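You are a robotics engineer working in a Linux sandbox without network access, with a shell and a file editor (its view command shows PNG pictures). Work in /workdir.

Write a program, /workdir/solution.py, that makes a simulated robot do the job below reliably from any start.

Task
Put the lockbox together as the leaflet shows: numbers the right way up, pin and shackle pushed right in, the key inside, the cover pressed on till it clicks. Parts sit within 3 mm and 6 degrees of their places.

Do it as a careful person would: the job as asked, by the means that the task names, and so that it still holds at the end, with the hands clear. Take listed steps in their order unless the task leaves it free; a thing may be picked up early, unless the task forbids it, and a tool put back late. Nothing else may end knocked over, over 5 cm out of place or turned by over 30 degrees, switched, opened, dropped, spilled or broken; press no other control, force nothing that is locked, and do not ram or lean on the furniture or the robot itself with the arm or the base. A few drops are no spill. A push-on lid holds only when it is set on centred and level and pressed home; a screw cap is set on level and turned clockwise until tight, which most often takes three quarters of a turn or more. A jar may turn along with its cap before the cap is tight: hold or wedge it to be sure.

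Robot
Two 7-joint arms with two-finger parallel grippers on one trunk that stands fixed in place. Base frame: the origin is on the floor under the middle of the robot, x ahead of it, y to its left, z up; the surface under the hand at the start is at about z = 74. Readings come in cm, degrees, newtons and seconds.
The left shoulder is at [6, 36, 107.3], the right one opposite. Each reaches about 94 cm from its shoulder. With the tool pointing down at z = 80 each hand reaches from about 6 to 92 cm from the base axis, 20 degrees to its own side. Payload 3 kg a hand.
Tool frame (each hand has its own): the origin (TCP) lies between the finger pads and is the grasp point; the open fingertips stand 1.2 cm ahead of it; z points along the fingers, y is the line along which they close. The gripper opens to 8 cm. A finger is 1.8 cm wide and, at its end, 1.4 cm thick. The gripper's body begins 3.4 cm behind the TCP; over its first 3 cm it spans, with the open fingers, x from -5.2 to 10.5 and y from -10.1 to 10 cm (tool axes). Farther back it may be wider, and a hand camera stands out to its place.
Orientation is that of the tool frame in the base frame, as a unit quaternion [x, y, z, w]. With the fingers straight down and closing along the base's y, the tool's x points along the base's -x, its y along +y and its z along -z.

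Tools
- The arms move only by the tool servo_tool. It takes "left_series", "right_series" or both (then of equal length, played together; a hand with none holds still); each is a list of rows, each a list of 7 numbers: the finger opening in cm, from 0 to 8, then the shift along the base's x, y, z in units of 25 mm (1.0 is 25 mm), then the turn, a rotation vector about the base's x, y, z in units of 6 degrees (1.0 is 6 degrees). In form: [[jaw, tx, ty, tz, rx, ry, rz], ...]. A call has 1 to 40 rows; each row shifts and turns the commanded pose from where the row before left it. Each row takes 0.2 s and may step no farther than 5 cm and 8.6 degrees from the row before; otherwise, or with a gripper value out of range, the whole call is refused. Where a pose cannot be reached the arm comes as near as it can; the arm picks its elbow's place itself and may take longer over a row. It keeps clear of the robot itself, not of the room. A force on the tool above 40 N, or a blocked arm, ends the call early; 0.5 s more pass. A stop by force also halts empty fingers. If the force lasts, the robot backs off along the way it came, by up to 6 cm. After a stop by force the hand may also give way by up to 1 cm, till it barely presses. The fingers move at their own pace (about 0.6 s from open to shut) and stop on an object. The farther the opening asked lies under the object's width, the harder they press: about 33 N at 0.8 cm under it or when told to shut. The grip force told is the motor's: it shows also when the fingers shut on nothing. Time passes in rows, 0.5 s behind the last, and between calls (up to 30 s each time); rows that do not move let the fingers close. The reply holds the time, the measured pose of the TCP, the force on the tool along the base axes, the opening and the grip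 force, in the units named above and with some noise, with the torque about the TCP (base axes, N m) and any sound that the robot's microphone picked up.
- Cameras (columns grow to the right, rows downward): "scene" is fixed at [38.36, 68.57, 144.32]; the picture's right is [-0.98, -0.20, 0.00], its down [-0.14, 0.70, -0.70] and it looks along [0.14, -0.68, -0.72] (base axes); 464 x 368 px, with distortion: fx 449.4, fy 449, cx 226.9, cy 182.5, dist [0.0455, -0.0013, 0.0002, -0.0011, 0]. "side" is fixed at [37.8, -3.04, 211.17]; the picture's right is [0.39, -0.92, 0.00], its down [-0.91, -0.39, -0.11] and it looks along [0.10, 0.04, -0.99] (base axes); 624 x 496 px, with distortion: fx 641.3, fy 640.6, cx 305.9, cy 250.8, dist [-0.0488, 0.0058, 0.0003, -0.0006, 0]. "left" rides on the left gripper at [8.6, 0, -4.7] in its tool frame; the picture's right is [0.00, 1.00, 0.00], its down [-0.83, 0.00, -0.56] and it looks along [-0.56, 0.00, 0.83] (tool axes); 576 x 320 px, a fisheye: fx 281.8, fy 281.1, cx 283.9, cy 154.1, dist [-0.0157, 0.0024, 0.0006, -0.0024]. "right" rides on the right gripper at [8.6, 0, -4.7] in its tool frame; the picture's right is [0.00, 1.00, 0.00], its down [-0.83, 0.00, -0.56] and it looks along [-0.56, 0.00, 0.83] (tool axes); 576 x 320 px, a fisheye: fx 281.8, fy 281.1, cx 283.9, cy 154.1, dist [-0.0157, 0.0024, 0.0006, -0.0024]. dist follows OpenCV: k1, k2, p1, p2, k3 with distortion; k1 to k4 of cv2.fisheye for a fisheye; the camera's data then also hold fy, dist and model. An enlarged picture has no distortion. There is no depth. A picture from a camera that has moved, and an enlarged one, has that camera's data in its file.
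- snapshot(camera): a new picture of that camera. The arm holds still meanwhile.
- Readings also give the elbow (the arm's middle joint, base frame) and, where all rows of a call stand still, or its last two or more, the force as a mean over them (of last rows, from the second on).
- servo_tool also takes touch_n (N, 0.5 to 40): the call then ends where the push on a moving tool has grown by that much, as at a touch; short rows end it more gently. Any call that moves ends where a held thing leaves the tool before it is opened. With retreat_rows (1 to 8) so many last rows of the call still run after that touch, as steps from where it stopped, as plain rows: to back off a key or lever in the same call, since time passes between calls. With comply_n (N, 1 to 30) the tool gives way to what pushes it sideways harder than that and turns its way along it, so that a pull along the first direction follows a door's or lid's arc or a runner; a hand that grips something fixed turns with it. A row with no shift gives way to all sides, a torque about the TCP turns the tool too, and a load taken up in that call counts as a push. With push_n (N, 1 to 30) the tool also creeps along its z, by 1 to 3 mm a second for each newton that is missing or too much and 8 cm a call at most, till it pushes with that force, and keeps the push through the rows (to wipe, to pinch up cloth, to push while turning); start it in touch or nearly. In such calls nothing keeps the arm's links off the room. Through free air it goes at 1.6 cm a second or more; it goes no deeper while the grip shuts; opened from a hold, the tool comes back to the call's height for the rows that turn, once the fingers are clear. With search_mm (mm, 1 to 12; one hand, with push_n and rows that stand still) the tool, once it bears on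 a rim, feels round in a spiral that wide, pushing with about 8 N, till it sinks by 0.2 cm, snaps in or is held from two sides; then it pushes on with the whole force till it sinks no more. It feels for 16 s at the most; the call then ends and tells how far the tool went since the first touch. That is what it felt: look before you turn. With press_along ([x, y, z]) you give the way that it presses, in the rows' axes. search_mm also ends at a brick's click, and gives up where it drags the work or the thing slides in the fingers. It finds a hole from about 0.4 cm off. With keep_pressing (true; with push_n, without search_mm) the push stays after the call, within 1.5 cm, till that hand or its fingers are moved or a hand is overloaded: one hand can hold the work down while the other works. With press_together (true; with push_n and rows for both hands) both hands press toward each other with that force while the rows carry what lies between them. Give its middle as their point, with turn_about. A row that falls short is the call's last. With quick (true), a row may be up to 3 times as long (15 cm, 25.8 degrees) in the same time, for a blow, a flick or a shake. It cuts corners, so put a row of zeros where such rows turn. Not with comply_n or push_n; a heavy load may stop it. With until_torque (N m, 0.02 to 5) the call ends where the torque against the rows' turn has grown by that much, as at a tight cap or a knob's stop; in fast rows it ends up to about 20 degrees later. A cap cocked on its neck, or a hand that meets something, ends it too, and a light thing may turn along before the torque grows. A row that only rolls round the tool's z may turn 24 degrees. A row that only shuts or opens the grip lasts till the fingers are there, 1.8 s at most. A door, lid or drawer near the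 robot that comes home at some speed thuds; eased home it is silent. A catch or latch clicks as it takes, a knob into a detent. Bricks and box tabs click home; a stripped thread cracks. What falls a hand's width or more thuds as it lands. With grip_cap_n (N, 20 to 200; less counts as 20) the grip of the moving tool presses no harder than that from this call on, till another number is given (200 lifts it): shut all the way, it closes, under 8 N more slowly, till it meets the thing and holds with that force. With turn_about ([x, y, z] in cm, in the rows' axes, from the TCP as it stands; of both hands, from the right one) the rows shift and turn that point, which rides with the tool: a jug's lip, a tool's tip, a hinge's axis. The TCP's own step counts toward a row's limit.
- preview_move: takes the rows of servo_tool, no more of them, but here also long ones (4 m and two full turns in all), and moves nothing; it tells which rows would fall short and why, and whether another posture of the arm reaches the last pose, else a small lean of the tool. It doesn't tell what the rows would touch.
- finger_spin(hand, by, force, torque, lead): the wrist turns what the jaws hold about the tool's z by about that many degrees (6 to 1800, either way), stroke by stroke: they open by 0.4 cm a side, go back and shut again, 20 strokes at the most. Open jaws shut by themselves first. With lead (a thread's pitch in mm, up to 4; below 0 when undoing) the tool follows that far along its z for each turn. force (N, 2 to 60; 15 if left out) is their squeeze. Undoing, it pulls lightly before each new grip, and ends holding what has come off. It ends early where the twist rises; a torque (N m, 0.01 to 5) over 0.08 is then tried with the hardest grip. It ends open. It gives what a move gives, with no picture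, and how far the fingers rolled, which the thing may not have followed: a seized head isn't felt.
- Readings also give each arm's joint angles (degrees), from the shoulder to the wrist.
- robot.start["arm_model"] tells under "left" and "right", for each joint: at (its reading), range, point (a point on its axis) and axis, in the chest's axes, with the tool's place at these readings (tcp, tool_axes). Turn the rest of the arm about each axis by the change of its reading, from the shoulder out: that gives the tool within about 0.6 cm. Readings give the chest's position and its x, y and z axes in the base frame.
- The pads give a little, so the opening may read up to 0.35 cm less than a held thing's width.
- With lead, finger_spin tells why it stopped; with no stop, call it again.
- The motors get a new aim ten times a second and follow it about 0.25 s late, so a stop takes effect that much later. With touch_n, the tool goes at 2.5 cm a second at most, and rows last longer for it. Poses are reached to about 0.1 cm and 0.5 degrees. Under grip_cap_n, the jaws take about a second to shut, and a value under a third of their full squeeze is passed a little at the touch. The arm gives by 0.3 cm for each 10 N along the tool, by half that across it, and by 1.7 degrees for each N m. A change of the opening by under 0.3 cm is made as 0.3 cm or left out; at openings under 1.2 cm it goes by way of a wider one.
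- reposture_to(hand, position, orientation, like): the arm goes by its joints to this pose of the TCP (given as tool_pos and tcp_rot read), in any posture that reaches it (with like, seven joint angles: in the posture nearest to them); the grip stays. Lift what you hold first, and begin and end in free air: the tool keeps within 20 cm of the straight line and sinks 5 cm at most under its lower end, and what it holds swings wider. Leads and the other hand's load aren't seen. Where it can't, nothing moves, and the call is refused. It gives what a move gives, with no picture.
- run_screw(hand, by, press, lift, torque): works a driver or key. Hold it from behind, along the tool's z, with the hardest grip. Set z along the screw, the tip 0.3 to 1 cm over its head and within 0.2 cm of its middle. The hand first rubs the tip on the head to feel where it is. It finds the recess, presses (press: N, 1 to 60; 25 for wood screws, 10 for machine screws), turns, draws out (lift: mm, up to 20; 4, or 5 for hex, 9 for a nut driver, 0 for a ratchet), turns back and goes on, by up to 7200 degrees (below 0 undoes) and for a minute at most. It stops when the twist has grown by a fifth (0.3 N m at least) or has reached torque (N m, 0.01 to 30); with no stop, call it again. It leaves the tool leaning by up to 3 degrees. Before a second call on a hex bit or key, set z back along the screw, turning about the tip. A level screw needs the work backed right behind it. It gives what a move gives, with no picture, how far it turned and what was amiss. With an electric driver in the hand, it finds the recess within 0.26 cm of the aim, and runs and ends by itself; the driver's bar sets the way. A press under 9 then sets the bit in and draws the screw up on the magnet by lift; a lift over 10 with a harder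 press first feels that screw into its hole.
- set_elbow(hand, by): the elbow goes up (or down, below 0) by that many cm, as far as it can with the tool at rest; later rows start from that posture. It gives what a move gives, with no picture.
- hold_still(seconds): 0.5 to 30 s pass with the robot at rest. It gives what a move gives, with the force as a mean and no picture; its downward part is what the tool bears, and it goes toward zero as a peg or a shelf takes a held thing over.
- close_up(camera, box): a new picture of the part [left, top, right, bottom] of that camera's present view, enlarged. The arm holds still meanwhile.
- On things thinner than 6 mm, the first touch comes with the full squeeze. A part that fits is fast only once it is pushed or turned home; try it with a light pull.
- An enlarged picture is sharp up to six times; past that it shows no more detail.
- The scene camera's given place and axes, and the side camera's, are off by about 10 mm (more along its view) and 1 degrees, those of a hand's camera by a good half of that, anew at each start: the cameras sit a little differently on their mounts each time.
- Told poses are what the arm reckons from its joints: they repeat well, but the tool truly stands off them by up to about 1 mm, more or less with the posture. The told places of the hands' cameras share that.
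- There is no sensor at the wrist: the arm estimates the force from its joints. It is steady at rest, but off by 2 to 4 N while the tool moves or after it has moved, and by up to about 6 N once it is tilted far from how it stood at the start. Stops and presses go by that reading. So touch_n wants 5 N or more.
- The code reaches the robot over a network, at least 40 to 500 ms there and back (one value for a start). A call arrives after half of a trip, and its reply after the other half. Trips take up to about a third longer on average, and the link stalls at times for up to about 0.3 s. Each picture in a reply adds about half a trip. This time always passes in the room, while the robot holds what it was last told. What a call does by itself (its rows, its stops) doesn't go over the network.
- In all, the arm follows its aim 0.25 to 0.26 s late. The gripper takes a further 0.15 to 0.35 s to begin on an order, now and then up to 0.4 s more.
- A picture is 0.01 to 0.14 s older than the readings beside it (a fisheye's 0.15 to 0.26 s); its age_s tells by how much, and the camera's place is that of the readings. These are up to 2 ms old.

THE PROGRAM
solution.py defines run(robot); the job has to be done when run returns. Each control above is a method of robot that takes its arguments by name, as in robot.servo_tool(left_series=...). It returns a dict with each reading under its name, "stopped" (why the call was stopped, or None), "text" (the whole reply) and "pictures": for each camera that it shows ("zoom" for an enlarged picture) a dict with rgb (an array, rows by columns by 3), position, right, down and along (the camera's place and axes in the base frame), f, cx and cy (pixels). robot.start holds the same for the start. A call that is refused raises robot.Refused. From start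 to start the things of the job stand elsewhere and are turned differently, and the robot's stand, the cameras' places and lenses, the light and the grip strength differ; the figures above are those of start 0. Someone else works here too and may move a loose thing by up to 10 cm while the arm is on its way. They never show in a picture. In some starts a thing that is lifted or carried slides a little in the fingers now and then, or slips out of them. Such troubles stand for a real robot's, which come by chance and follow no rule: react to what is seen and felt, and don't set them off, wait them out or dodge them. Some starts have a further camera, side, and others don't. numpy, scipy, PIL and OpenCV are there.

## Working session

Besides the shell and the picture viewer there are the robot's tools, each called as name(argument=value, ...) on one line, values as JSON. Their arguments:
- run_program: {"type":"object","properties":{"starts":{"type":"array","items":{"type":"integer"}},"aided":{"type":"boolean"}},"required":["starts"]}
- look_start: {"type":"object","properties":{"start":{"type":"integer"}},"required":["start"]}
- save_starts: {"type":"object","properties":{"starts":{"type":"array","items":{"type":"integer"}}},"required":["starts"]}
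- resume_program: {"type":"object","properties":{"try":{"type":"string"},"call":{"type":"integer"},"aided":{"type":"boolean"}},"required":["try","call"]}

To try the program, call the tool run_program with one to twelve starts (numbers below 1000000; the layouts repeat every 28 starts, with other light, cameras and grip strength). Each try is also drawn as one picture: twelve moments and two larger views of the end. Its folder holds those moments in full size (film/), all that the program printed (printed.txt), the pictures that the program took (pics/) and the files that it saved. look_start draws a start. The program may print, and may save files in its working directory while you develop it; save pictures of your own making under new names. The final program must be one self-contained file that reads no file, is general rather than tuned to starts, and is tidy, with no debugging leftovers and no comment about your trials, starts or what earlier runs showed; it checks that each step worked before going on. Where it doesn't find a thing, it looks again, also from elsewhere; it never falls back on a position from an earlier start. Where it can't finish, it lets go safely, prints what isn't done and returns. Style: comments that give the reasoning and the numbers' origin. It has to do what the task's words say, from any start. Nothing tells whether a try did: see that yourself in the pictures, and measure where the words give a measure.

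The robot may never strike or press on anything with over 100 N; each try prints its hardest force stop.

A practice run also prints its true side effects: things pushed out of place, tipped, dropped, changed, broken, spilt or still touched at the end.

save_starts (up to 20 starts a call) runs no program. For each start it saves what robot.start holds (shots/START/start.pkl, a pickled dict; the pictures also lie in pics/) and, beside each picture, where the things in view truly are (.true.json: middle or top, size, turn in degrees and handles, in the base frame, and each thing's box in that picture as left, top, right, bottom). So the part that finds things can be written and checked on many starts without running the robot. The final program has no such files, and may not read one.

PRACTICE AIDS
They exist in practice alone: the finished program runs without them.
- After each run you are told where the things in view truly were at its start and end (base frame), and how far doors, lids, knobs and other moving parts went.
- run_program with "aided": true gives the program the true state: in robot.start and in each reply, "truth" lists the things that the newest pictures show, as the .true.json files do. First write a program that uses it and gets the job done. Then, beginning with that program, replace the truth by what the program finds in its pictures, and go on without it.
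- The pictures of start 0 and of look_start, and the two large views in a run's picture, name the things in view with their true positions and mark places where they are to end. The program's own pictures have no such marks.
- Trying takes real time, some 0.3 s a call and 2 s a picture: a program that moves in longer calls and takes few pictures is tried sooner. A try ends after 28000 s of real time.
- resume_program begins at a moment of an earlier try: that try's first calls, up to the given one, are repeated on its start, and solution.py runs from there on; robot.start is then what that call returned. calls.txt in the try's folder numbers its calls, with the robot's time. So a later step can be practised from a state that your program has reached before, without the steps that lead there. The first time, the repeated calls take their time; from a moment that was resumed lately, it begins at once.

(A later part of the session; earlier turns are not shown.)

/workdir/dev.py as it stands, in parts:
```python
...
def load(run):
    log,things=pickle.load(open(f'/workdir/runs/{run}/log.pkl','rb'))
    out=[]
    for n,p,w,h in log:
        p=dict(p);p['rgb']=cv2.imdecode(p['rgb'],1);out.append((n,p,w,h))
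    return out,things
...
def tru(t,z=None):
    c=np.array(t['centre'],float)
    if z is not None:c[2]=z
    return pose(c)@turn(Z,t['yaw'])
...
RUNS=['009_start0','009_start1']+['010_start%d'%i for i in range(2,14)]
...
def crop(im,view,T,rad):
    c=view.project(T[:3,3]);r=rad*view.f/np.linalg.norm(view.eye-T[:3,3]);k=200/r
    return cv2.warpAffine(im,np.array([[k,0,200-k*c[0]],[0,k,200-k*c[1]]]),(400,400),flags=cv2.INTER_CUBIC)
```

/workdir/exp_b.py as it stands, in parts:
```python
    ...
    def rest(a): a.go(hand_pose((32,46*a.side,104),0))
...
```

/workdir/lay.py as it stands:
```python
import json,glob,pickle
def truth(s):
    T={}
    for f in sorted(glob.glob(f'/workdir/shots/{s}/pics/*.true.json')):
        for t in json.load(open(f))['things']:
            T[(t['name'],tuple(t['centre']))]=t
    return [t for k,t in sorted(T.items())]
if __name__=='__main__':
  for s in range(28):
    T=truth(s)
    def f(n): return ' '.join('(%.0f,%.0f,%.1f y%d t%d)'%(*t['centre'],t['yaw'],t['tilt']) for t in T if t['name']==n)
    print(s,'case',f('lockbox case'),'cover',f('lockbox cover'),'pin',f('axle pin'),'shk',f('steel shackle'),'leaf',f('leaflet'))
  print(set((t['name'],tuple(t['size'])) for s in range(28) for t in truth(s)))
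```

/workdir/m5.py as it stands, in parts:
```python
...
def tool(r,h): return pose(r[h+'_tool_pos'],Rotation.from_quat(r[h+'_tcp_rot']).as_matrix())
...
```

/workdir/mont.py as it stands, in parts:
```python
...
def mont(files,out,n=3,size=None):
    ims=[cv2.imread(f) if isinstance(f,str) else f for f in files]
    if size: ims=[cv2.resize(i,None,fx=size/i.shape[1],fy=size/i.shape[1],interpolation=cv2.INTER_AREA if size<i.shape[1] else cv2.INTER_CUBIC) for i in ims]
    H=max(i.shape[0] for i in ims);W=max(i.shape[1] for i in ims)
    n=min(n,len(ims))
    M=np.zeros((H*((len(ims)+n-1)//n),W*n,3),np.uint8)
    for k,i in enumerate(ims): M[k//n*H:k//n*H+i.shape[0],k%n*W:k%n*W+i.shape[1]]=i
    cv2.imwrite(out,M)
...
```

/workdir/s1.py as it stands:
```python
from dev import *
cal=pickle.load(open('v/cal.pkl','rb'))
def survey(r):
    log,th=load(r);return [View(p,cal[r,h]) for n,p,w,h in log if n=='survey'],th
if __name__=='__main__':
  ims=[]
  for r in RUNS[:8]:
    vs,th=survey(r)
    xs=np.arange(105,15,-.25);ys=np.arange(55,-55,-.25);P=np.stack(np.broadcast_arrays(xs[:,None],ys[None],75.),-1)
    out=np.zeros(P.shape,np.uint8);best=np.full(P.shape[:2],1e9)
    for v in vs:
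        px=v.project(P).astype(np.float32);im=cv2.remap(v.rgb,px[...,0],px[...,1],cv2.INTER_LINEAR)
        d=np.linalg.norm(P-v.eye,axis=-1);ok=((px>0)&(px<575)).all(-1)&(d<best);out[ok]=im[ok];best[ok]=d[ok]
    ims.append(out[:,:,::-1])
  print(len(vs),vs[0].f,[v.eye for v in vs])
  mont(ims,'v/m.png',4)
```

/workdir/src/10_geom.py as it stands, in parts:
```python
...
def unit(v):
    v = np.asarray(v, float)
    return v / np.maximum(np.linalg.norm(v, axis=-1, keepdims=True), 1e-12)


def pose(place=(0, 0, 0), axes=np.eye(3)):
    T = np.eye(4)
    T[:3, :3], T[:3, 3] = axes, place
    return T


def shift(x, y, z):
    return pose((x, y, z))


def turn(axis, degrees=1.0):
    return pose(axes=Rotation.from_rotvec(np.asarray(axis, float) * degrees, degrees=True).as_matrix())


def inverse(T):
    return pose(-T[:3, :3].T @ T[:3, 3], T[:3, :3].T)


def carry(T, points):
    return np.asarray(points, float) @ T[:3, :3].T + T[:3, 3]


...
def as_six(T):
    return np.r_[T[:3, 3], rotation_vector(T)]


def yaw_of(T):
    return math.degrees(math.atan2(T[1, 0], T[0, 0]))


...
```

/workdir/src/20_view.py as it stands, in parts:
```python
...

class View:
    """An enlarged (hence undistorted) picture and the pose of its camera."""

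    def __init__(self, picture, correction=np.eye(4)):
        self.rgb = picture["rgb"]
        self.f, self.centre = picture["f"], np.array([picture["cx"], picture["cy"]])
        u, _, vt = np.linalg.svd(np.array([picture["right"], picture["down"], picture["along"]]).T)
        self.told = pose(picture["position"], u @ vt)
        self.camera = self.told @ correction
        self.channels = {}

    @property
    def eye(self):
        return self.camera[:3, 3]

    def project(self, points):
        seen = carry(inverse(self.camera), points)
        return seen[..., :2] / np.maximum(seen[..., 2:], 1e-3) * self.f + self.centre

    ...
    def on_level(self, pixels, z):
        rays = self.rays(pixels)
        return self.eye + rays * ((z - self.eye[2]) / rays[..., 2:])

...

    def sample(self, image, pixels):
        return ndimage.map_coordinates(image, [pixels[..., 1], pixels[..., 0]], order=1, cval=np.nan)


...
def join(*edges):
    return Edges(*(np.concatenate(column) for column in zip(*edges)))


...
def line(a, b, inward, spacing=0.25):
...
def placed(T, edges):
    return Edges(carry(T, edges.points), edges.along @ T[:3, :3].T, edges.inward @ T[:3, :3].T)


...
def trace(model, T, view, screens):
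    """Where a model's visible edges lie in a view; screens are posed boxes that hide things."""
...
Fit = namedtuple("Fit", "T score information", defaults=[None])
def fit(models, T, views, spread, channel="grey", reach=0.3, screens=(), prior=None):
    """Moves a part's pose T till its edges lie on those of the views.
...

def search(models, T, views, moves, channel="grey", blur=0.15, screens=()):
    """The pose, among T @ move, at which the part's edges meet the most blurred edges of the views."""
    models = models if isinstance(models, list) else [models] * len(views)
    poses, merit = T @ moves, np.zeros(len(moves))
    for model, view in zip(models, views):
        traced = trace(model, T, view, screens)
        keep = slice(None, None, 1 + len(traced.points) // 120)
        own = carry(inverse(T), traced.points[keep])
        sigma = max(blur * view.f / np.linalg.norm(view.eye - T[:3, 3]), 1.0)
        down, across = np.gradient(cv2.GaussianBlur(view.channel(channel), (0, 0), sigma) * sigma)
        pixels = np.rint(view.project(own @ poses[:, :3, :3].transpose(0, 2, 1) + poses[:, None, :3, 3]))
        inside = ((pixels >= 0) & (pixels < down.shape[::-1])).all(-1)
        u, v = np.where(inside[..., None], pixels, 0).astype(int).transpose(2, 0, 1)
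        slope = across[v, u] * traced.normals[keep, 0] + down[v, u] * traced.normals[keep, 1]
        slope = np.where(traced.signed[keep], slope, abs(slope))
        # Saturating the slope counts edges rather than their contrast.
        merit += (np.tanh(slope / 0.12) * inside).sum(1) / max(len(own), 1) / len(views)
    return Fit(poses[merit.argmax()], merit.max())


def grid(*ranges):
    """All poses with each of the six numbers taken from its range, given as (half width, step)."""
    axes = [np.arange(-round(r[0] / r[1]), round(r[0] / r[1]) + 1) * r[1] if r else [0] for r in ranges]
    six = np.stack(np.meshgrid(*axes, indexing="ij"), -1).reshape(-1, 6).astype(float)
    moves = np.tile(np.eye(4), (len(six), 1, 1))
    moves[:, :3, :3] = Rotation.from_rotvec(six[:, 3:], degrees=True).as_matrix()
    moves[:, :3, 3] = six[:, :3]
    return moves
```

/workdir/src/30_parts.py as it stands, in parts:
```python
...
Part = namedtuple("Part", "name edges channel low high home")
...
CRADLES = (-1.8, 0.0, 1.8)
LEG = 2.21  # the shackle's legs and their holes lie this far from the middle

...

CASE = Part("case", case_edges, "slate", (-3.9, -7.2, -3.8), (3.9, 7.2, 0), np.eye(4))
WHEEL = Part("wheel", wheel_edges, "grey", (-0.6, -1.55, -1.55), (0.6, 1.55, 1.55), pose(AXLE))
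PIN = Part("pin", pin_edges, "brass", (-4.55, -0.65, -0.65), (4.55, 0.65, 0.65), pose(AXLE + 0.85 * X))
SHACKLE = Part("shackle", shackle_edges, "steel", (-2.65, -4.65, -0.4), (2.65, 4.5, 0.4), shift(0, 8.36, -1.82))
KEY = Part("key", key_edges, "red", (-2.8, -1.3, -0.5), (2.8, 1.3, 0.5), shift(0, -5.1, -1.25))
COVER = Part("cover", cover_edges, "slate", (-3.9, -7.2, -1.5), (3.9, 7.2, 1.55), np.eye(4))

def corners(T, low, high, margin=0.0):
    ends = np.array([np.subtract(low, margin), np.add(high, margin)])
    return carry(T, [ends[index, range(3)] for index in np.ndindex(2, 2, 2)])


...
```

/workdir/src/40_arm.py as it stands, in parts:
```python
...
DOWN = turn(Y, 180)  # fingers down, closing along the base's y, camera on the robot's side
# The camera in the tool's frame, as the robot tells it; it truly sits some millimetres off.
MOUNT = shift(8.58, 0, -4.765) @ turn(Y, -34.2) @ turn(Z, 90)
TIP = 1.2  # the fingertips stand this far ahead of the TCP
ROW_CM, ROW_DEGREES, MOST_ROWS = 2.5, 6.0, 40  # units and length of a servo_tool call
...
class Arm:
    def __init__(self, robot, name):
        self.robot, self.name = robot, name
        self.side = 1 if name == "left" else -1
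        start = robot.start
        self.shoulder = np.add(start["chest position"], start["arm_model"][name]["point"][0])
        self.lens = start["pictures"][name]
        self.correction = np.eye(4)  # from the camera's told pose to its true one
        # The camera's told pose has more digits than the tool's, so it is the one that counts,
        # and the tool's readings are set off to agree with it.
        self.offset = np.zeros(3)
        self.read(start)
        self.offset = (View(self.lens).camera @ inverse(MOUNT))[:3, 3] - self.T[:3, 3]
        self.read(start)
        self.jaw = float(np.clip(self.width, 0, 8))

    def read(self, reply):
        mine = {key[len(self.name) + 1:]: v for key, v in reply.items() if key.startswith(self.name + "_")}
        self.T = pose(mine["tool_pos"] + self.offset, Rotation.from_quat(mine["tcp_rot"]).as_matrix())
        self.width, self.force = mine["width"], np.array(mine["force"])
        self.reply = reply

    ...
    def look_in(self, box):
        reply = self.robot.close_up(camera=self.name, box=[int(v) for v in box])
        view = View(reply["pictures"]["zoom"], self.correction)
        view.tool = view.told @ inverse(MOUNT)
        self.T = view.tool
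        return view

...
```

View /workdir/v/m.png

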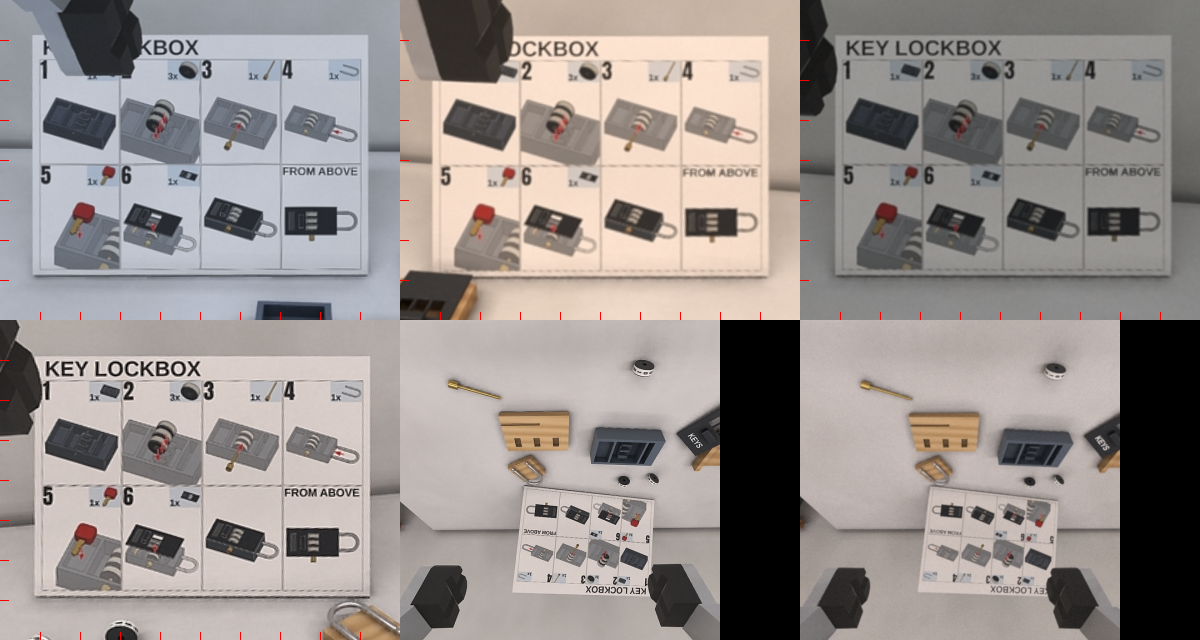

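```bash
cd /workdir; cat > s2.py <<'E'
from s1 import *
S={}
for r in RUNS:
    vs,th=survey(r)
    for v in [vs[i] for i in(1,2,4,5,7,8)]:
        lg=np.log(cv2.GaussianBlur(v.rgb.astype(np.float32),(0,0),.9)+20)
        P=np.stack(np.meshgrid(np.arange(36,80),np.arange(-40,40),[74.]),-1).reshape(-1,3);px=v.project(P);px=px[((px>0)&(px<[575,450])).all(1)].astype(int)
        n=lg-np.median(lg[px[:,1],px[:,0]],0)
        def add(k,T,pts,red=None):
            q=v.project(carry(T,pts))
            if ((q>0)&(q<[575,450])).all():
                q=np.rint(q).astype(int);c=n[q[:,1],q[:,0]];f=np.c_[c.mean(1),c@[1.3,0,-.3],c[:,0]-c[:,2],c[:,0]-c[:,1],c@[.4,.6,-1]]
                S.setdefault(k,[]).append(np.median(f,0) if red is None else f[(f[:,red[0]]*red[1]).argmax()])
        g=lambda a,b,z:[(x,y,z) for x in np.linspace(-a,a,7) for y in np.linspace(-b,b,7)]
        for t in th:
            T=tru(t);k=t['name']
            if k=='lockbox case': add(k,T@shift(0,6.2,1.9),g(2.5,.3,0))
            if k=='lockbox cover': add(k,T@shift(0,4,.3),g(2.5,1,0))
            if k=='wheel holder': add(k,T,g(5,3,.8));add('holder max brass',T,g(5,1,.8),(4,1))
            if k=='door key': add(k,T@shift(-1.5,0,.5),g(.5,.5,0))
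            if k=='axle pin': add('pin head max',T@shift(3.8,0,.2),g(.6,.6,0),(4,1))
            if k=='number wheel': add('wheel darkest',T,g(1,1.5,.5),(0,-1))
        f=n[px[:,1],px[:,0]];S.setdefault('table p30,p95',[]).append([np.percentile(f.mean(1),30),np.percentile(f.mean(1),95),np.percentile(f[:,0]-f[:,2],70),0,0])
print('grey slate r-b r-g brass')
for k,v in S.items(): print(k,len(v),*np.percentile(v,[2,50,98],axis=0).round(2))
E
python3 s2.py; python3 - <<'E'
from lay import truth
print([(s,t['centre'],t['yaw']) for s in range(28) for t in truth(s) if t['name']=='axle pin' and t['centre'][2]>75])
print([(s,t['centre'][2],t['tilt']) for s in range(28) for t in truth(s) if t['name']=='lockbox cover'])
print([(s,t['name'],t['centre'][2],t['tilt']) for s in range(28) for t in truth(s) if t['name'] in('number wheel','door key','steel shackle','lockbox case') and (t['tilt']>1 or round(t['centre'][2],1) not in (75.5,75.6,74.5,76.2,75.9))])
E
```

```text
grey slate r-b r-g brass
door key 31 [-1.03 -1.06 -0.08 -0.03 -0.07] [-0.69  0.14  0.83  0.81  0.34] [-0.41  0.22  0.94  0.9   0.41]
table p30,p95 84 [-0.27  0.02 -0.02  0.    0.  ] [-0.07  0.06  0.    0.    0.  ] [-0.02  0.16  0.01  0.    0.  ]
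wheel darkest 77 [-1.82 -1.87 -0.08 -0.04 -0.06] [-0.94 -0.95 -0.02 -0.01 -0.01] [-0.51 -0.51  0.03  0.02  0.02]
lockbox cover 18 [-1.15 -1.22 -0.1  -0.05 -0.07] [-0.92 -0.99 -0.08 -0.03 -0.06] [-0.7  -0.76 -0.06 -0.02 -0.05]
lockbox case 23 [-0.69 -0.83 -0.21 -0.11 -0.15] [-0.54 -0.69 -0.19 -0.08 -0.13] [-0.45 -0.59 -0.17 -0.07 -0.12]
pin head max 27 [-0.98 -0.33  0.67  0.15  0.58] [-0.66 -0.14  0.73  0.18  0.63] [-0.42  0.05  0.91  0.24  0.77]
wheel holder 21 [-0.29  0.05  0.35  0.13  0.28] [-0.22  0.09  0.39  0.15  0.3 ] [-0.13  0.15  0.41  0.15  0.32]
holder max brass 22 [-1.12 -0.76  0.43  0.16  0.33] [-0.29  0.06  0.46  0.17  0.36] [-0.23  0.11  0.51  0.2   0.4 ]
[(0, [59.7, -18.5, 75.5], -91.0), (4, [52.9, -16.3, 75.5], -82.0), (21, [64.4, -32.8, 75.5], -86.0), (25, [60.1, -30.8, 75.5], -80.0)]
[(0, 76.2, 14), (1, 75.6, 1), (2, 75.2, 5), (3, 76.4, 20), (4, 76.5, 0), (5, 76.5, 0), (6, 76.3, 8), (7, 76.5, 18), (8, 76.5, 1), (9, 76.3, 6), (10, 76.5, 0), (11, 76.2, 16), (12, 75.9, 16), (13, 76.5, 0), (14, 76.4, 21), (15, 76.4, 15), (16, 76.3, 14), (17, 76.1, 13), (18, 76.0, 11), (19, 76.5, 18), (20, 76.2, 14), (21, 75.2, 5), (22, 76.5, 0), (23, 76.5, 16), (24, 76.2, 25), (25, 76.6, 11), (26, 76.5, 0), (27, 76.0, 13)]
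[(24, 'number wheel', 75.5, 56)]
```

```bash
cd /workdir; python3 - <<'E'
s=open('src/20_view.py').read()
a=s.index('def search(');b=s.index('def grid(')
s=s[:a]+'''def merits(models, T, views, moves, channel="grey", blur=0.15, screens=()):
    """For each pose T @ move: how well the part's edges meet the blurred edges of the views (-1 to 1)."""
    models = models if isinstance(models, list) else [models] * len(views)
    poses, merit = T @ moves, np.zeros(len(moves))
    for model, view in zip(models, views):
        traced = trace(model, T, view, screens)
        keep = slice(None, None, 1 + len(traced.points) // 120)
        own = carry(inverse(T), traced.points[keep])
        down, across = view.slopes(channel, blur * view.f / np.linalg.norm(view.eye - T[:3, 3]))
        for first in range(0, len(poses), 4000):
            batch = poses[first:first + 4000]
            pixels = np.rint(view.project(own @ batch[:, :3, :3].transpose(0, 2, 1) + batch[:, None, :3, 3]))
            inside = view.holds(pixels)
            u, v = np.where(inside[..., None], pixels, 0).astype(int).transpose(2, 0, 1)
            slope = across[v, u] * traced.normals[keep, 0] + down[v, u] * traced.normals[keep, 1]
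            slope = np.where(traced.signed[keep], slope, abs(slope))
            # Saturating the slope counts edges rather than their contrast.
            merit[first:first + 4000] += (np.tanh(slope / 0.12) * inside).sum(1) / max(len(own), 1)
    return merit / len(views)


def search(models, T, views, moves, channel="grey", blur=0.15, screens=()):
    merit = merits(models, T, views, moves, channel, blur, screens)
    return Fit(T @ moves[merit.argmax()], merit.max())


'''+s[b:]
s=s.replace('''    def sample(self, image, pixels):''','''    def slopes(self, name, sigma):
        """A channel's slopes, downward and across, after a blur of about sigma pixels."""
        sigma = 1.2 ** round(math.log(max(sigma, 1.0), 1.2))
        if (name, sigma) not in self.channels:
            self.channels[name, sigma] = np.gradient(cv2.GaussianBlur(self.channel(name), (0, 0), sigma) * sigma)
        return self.channels[name, sigma]

    def holds(self, pixels):
        return ((pixels >= 0) & (pixels <= np.subtract(self.rgb.shape[1::-1], 1))).all(-1)

    def sample(self, image, pixels):''')
s=s.replace("        self.channels = {}\n","        self.tool = self.told @ inverse(MOUNT)\n        self.channels = {}\n")
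s=s.replace('''class View:''','''# A hand's camera in its tool's frame, as the robot tells it; it truly sits some millimetres off.
MOUNT = shift(8.58, 0, -4.765) @ turn(Y, -34.2) @ turn(Z, 90)


class View:''')
open('src/20_view.py','w').write(s)
s=open('src/40_arm.py').read()
s=s.replace('''# The camera in the tool's frame, as the robot tells it; it truly sits some millimetres off.
MOUNT = shift(8.58, 0, -4.765) @ turn(Y, -34.2) @ turn(Z, 90)
''','').replace("        view.tool = view.told @ inverse(MOUNT)\n","").replace("(View(self.lens).camera @ inverse(MOUNT))[:3, 3]","View(self.lens).tool[:3, 3]")
open('src/40_arm.py','w').write(s)
s=open('src/30_parts.py').read()
s=s.replace('''CASE = Part(''','''def leaflet_edges(eye):
    """The leaflet's lower edge and its three darkest drawings; the origin is under the middle of that edge."""
    found = [line((-21, 0.5, 0), (21, 0.5, 0), -Y, 1.5)]
    for drawing in (((-19.5, 18.6), (-12.1, 16.4), (-10.6, 19.1), (-10.6, 20.6), (-17.3, 22.6), (-19.6, 20)),
                    ((0.6, 6.5), (6.5, 4.9), (7.9, 7.3), (7.8, 9), (2.6, 10.3), (0.6, 8.4)),
                    ((10.5, 5.6), (16.9, 5.6), (16.9, 9.1), (10.5, 9.1))):
        outline = np.c_[drawing, np.zeros(len(drawing))]
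        found += [line(a, b, np.cross(Z, b - a), 0.8) for a, b in zip(outline, np.roll(outline, -1, 0))]
    return placed(turn(X, LEAFLET_SLOPE), join(*found))


CASE = Part(''')
s=s.replace('''LEG = 2.21 ''','''LEAFLET_SLOPE = 60.0
LEG = 2.21 ''')
s=s.replace('''

def corners(''','''LEAFLET = Part("leaflet", leaflet_edges, "grey", (-21, 0, 0), (21, 19.5, 26.5), None)


def corners(''')
open('src/30_parts.py','w').write(s)
E
cat > src/50_find.py <<'E'


# ---------------------------------------------------------------------------
# Finding the parts in pictures taken from well above the table
# ---------------------------------------------------------------------------

# How far a pixel differs from the table in a channel, in logarithms. Each limit lies about midway
# between the material and its nearest rival: shadow, the table, wood, and wood again.
TINTS = {"dark": ("slate", -0.42), "wood": ("steel", 0.22), "brass": ("brass", -0.48), "red": ("red", -0.5)}

# A way for a part to lie. lift: its pose over the spot of the table under its origin. The part's
# point `anchor` has this tint, or lies within `near` cm of it. Places are tried `step` cm apart and
# yaws `turn` degrees apart, so that no edge is missed by more than about half a step.
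Rest = namedtuple("Rest", "part lift tint anchor near step turn")

CASE_HEIGHT = 3.82
CASE_STANDING = Rest(CASE, shift(0, 0, CASE_HEIGHT), "dark", (0, 0, 0), -2.0, 0.5, 5)
COVER_LYING = Rest(COVER, shift(0, 0, 2.2), "dark", (0, 0, 0.35), -2.0, 0.6, 6)
WHEEL_STANDING = Rest(WHEEL, shift(0, 0, 1.55), "dark", (0, 0, 0), 1.0, 0.25, 12)
WHEEL_FALLEN = Rest(WHEEL, shift(0, 0, 0.6) @ turn(Y, -90), "dark", (0.6, 0, 0), 0.3, 0.25, 360)
PIN_LYING = Rest(PIN, shift(0, 0, 0.43) @ turn(Y, -3.3), "brass", (3.8, 0, 0), 0.3, 0.25, 3)
PIN_IN_GROOVE = PIN_LYING._replace(lift=shift(0, 0, 1.5))
SHACKLE_ON_BLOCK = Rest(SHACKLE, shift(0, 0, 2.2), "wood", (0, -1, -0.4), -1.0, 0.3, 5)
KEY_LYING = Rest(KEY, shift(0, 0, 0.5), "red", (-1.56, 0, 0.4), -0.6, 0.2, 8)

FLAT = (1, 1, 0.03, 0.05, 0.05, 8)  # spreads for a part that may only slide and turn on the table


def level_grid(xs, ys, z):
    return np.stack(np.broadcast_arrays(np.asarray(xs, float)[:, None], np.asarray(ys, float)[None], z), -1)


def silhouette(view, T, low, high, margin=0.0):
    """The pixels that a posed box covers."""
    mask = np.zeros(view.rgb.shape[:2], np.uint8)
    pixels = np.clip(view.project(corners(T, low, high, margin)), -5000, 5000)
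    return cv2.fillConvexPoly(mask, cv2.convexHull(pixels.astype(np.int32)), 1) > 0


class Overview(View):
    """A view with its pixels sorted by material. The jaws are taken to be wide open."""

    def sort(self, table):
        self.table = table
        self.hand = [(self.tool, (-1.4, min(ys), -3.4), (1.4, max(ys), 1.5)) for ys in ((3.7, 6.8), (-3.7, -6.8))]
        self.usable = ~np.any([silhouette(self, *finger) for finger in self.hand], 0)
        # Most of the work area is bare table, so the median there is the table's colour.
        pixels = self.project(level_grid(range(36, 80), range(-40, 40), table))
        u, v = pixels[self.holds(pixels)].astype(int).T
        self.tints = {}
        for tint, (channel, limit) in TINTS.items():
            image = self.channel(channel)
            self.tints[tint] = (image - np.median(image[v, u])) / limit > 1
        self.tints["dark"] &= ~self.tints["wood"]
        return self

    def spots(self, rest, allowed):
        """Groups of places where the rest's anchor may be."""
        level = self.table + carry(rest.lift, rest.anchor)[2]
        scale = self.f / (self.eye[2] - level)
        mask = self.tints[rest.tint] & self.usable & allowed
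        if rest.near < 0:
            # Windows, letters and the shackle's legs leave holes in a part's tint.
            size = 2 * int(-0.6 * rest.near * scale) + 1
            mask = cv2.morphologyEx(mask.astype(np.uint8), cv2.MORPH_CLOSE, np.ones((size, size))) > 0
            mask = ndimage.distance_transform_edt(ndimage.binary_fill_holes(mask)) > -rest.near * scale
        else:
            mask = mask.any() & (ndimage.distance_transform_edt(~mask) <= rest.near * scale)
        labels, count = ndimage.label(mask)
        for label in range(1, count + 1):
            places = self.on_level(np.argwhere(labels == label)[:, ::-1], level)
            places = places[unit(self.eye - places)[:, 2] > 0.7]  # at most 45 degrees from the vertical
            places = np.unique(np.rint(places[:, :2] / rest.step), axis=0) * rest.step
            if len(places):
                yield np.c_[places, np.full(len(places), level)]

    def candidates(self, rest, allowed, most=3):
        """Fits of a part, best first. allowed marks the pixels that no other thing has taken."""
        part, found = rest.part, []
        yaws = np.arange(0, 180 if part is WHEEL else 360, rest.turn)
        for places in self.spots(rest, allowed):
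            middle, poses, merit = places.mean(0), [], []
            for yaw in yaws:
                T = turn(Z, yaw) @ rest.lift
                T = pose(middle - carry(T, rest.anchor)) @ T
                moves = np.tile(np.eye(4), (len(places), 1, 1))
                moves[:, :3, 3] = (places - middle) @ T[:3, :3]
                poses.append(T @ moves)
                merit.append(merits(part.edges, T, [self], moves, part.channel, 0.7 * rest.step, self.hand))
            poses, merit = np.concatenate(poses), np.concatenate(merit)
            for _ in range(most):
                T = poses[merit.argmax()]
                if merit.max() > 0.2:
                    found.append(Fit(T, merit.max()))
                anchors = poses[:, :3, 3] + poses[:, :3, :3] @ rest.anchor
                merit[np.linalg.norm(anchors - carry(T, rest.anchor), axis=1) < 1.5] = -1
        return sorted(found, key=lambda f: -f.score)


def find_leaflet(view, table):
    """It faces the robot from the far side of the work area."""
    T = shift(82, 0, table) @ turn(Z, -90)
    rough = search(LEAFLET.edges, T, [view], grid((32, 1), (22, 1), 0, 0, 0, (24, 4)), blur=0.8)
    return search(LEAFLET.edges, rough.T, [view], grid((1.2, 0.3), (1.2, 0.3), 0, 0, 0, (4, 1)), blur=0.3)
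E
cat > s3.py <<'E'
from s1 import *
import time
NAMES={'case':'lockbox case','cover':'lockbox cover','wheel':'number wheel','pin':'axle pin','shackle':'steel shackle','key':'door key','leaflet':'leaflet'}
def over(r):
    log,th=load(r);return [Overview(p,cal[r,h]).sort(74.) for n,p,w,h in log if n=='survey'],th
def err(part,T,th):
    t=min((t for t in th if t['name']==NAMES[part.name]),key=lambda t:np.linalg.norm(np.array(t['centre'])[:2]-T[:2,3]))
    return np.linalg.norm(np.array(t['centre'])[:2]-T[:2,3]),(yaw_of(T)-t['yaw']+180)%360-180
if __name__=='__main__':
  for r in RUNS[int(sys.argv[1])::int(sys.argv[2])]:
    vs,th=over(r);t0=time.time()
    f=find_leaflet(vs[3],74);L=[t for t in th if t['name']=='leaflet'][0];print(r,'leaflet',round(f.score,2),as_six(inverse(tru(L,74))@f.T)[[0,1,5]].round(1),round(time.time()-t0,1))
    vs=[vs[i] for i in(1,2,4,5,7,8)]
    pix=np.stack(np.meshgrid(np.arange(576),np.arange(576)),-1)
    ok=[~silhouette(v,f.T,LEAFLET.low,(21,19.5,0.1))&~silhouette(v,f.T@turn(X,60),(-21,0,-.3),(21,31,0))&(v.on_level(pix,74)[...,0]>34)&(abs(v.on_level(pix,74)[...,1])<50) for v in vs]
    for rest in(CASE_STANDING,COVER_LYING,KEY_LYING,PIN_LYING,SHACKLE_ON_BLOCK,WHEEL_STANDING):
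        t0=time.time();out=[]
        for v,o in zip(vs,ok):
            for c in v.candidates(rest,o,3 if rest.part is WHEEL else 1):
                g=fit(rest.part.edges,c.T,[v],FLAT,rest.part.channel,screens=v.hand);out.append((c.score,g.score,*err(rest.part,g.T,th)))
        out.sort(reverse=True)
        print('  ',rest.part.name,round(time.time()-t0,1),' '.join('[%.2f %.2f %.1f %d]'%o for o in out[:9 if rest.part is WHEEL else 4]))
        if rest.part in(CASE,COVER):
            t=[t for t in th if t['name']==NAMES[rest.part.name]][0]
            for v,o in zip(vs,ok): o&=~silhouette(v,tru(t),(-3.9,-7.2,-1.9),(3.9,7.2,1.9),.3)
E
python3 s3.py 0 3
```

```text
009_start0 leaflet 0.87 [-0.1 -9.6  0. ] 0.4
   case 1.0 [0.83 1.00 0.2 0] [0.58 1.00 0.2 0] [0.45 0.20 32.9 -73] [0.42 0.30 33.3 90]
   cover 0.4 [0.71 0.44 0.3 4] [0.59 0.52 0.2 0]
   key 0.2 [0.93 0.73 2.2 -87] [0.89 0.70 2.2 90] [0.85 0.75 0.2 1]
   pin 1.0 [0.56 1.00 0.6 -3] [0.56 0.81 0.4 0] [0.53 0.95 0.4 0] [0.26 0.29 25.7 -96]
   shackle 2.6 [0.78 1.00 0.1 0] [0.73 1.00 0.3 0] [0.35 0.29 49.3 160] [0.29 0.31 46.8 -22]
   wheel 1.9 [0.83 1.00 0.4 177] [0.52 0.83 0.1 -179] [0.52 1.00 1.8 -35] [0.51 0.80 0.2 178] [0.51 0.78 0.1 177] [0.49 0.91 0.1 -179] [0.47 0.99 0.3 178] [0.42 0.92 0.2 179] [0.36 0.78 11.1 129]
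010_start3 leaflet 0.82 [-0.  -9.9  1. ] 0.3
   case 0.9 [0.89 1.00 0.1 0] [0.74 1.00 0.1 0] [0.51 0.33 23.6 -116] [0.26 0.30 18.7 -119]
   cover 0.3 [0.66 0.59 0.3 0] [0.34 0.53 0.7 0]
   key 0.2 [0.91 1.00 3.1 179] [0.90 0.70 0.2 1]
   pin 0.6 [0.69 0.80 0.3 0] [0.56 0.96 0.2 0] [0.46 1.00 0.3 0] [0.28 0.48 2.1 -179]
   shackle 2.3 [0.74 1.00 0.1 0] [0.70 1.00 0.1 0] [0.25 0.37 15.4 -62] [0.24 0.36 15.4 -62]
   wheel 1.6 [0.50 0.66 0.2 -175] [0.49 0.75 0.2 2] [0.48 0.71 0.1 -4] [0.48 0.72 0.3 -2] [0.34 0.67 19.5 -38] [0.32 0.44 11.9 -93] [0.32 0.44 10.2 -93] [0.31 0.70 0.2 179] [0.31 0.39 8.0 -45]
010_start6 leaflet 0.84 [ -0.  -10.4   0. ] 0.3
   case 0.8 [0.88 1.00 0.2 0] [0.82 0.88 0.2 0] [0.60 0.36 25.8 89]
   cover 0.3 [0.78 0.78 0.2 0] [0.21 0.20 3.6 43]
   key 0.2 [0.94 0.89 2.3 -91] [0.91 0.93 3.3 179]
   pin 0.8 [0.80 0.95 0.1 0] [0.77 0.96 0.2 0] [0.58 0.85 0.3 0] [0.31 0.55 2.8 -173]
   shackle 2.7 [0.73 1.00 0.2 0] [0.69 0.93 0.0 0] [0.26 0.43 20.4 -82] [0.24 0.24 13.5 -82]
   wheel 1.6 [0.52 0.75 0.2 179] [0.51 0.78 0.3 -178] [0.50 0.97 0.3 1] [0.50 0.72 0.4 176] [0.43 0.76 0.3 0] [0.41 1.00 0.1 -179] [0.39 0.51 12.4 121] [0.38 0.42 13.2 123] [0.37 0.76 0.2 -179]
010_start9 leaflet 0.86 [-0.1 -9.8  0. ] 0.3
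   case 1.1 [0.81 0.92 0.0 0] [0.50 0.31 21.7 70] [0.48 0.28 21.3 -108] [0.45 0.77 0.4 179]
   cover 0.5 [0.75 0.88 0.1 -2] [0.62 0.74 0.1 0] [0.36 0.86 0.1 1]
   key 0.1 
   pin 0.5 [0.76 0.81 0.2 0] [0.74 1.00 0.2 0] [0.29 0.22 42.2 127] [0.28 0.28 48.8 -56]
   shackle 2.7 [0.77 1.00 0.3 0] [0.74 1.00 0.1 0] [0.25 0.47 10.5 86] [0.24 0.34 47.8 -126]
   wheel 1.8 [0.51 0.73 0.0 -178] [0.50 0.80 0.1 1] [0.45 0.82 0.1 179] [0.44 0.84 0.1 0] [0.38 0.48 17.4 -41] [0.37 0.54 10.0 -33] [0.36 0.44 16.5 -41] [0.35 0.62 10.9 -37] [0.34 0.43 12.3 -37]
010_start12 leaflet 0.87 [ 0.1 -9.9  0. ] 0.3
   case 1.0 [0.90 1.00 0.2 0] [0.88 1.00 0.1 0] [0.56 0.21 19.5 53] [0.26 0.25 20.3 -125]
   cover 0.4 [0.62 0.78 0.2 0] [0.41 0.49 0.5 -8] [0.28 0.32 45.3 70]
   key 0.2 [0.94 1.00 2.1 89] [0.93 0.73 0.1 0]
   pin 1.0 [0.82 0.92 0.3 0] [0.78 0.89 0.2 0] [0.73 0.57 0.3 -1] [0.45 0.53 0.6 -178]
   shackle 2.3 [0.78 1.00 0.2 0] [0.74 1.00 0.2 0] [0.25 0.39 10.6 -118] [0.25 0.22 17.7 -119]
   wheel 1.5 [0.65 0.77 0.2 177] [0.56 0.98 0.2 0] [0.56 0.99 0.2 0] [0.56 0.89 0.1 2] [0.51 0.76 0.1 0] [0.49 0.74 0.1 -178] [0.37 0.48 27.4 162] [0.37 0.68 1.0 174] [0.36 0.40 1.3 -170]
```

```bash
cd /workdir; cat > s2.py <<'E'
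from s3 import *
ims=[]
for r in(RUNS[9],RUNS[1]):
    vs,th=over(r);t=[t for t in th if t['name']=='door key'][0];T=tru(t)
    for i in(1,2,4,5,0,3):
        v=vs[i]
        if v.holds(v.project(T[:3,3])) and i!=0: ims.append(cv2.resize(crop(v.rgb[:,:,::-1],v,T,11),(300,300)))
mont(ims,'v/m.png',5)
E
python3 s2.py
```

```text
(no output)
```

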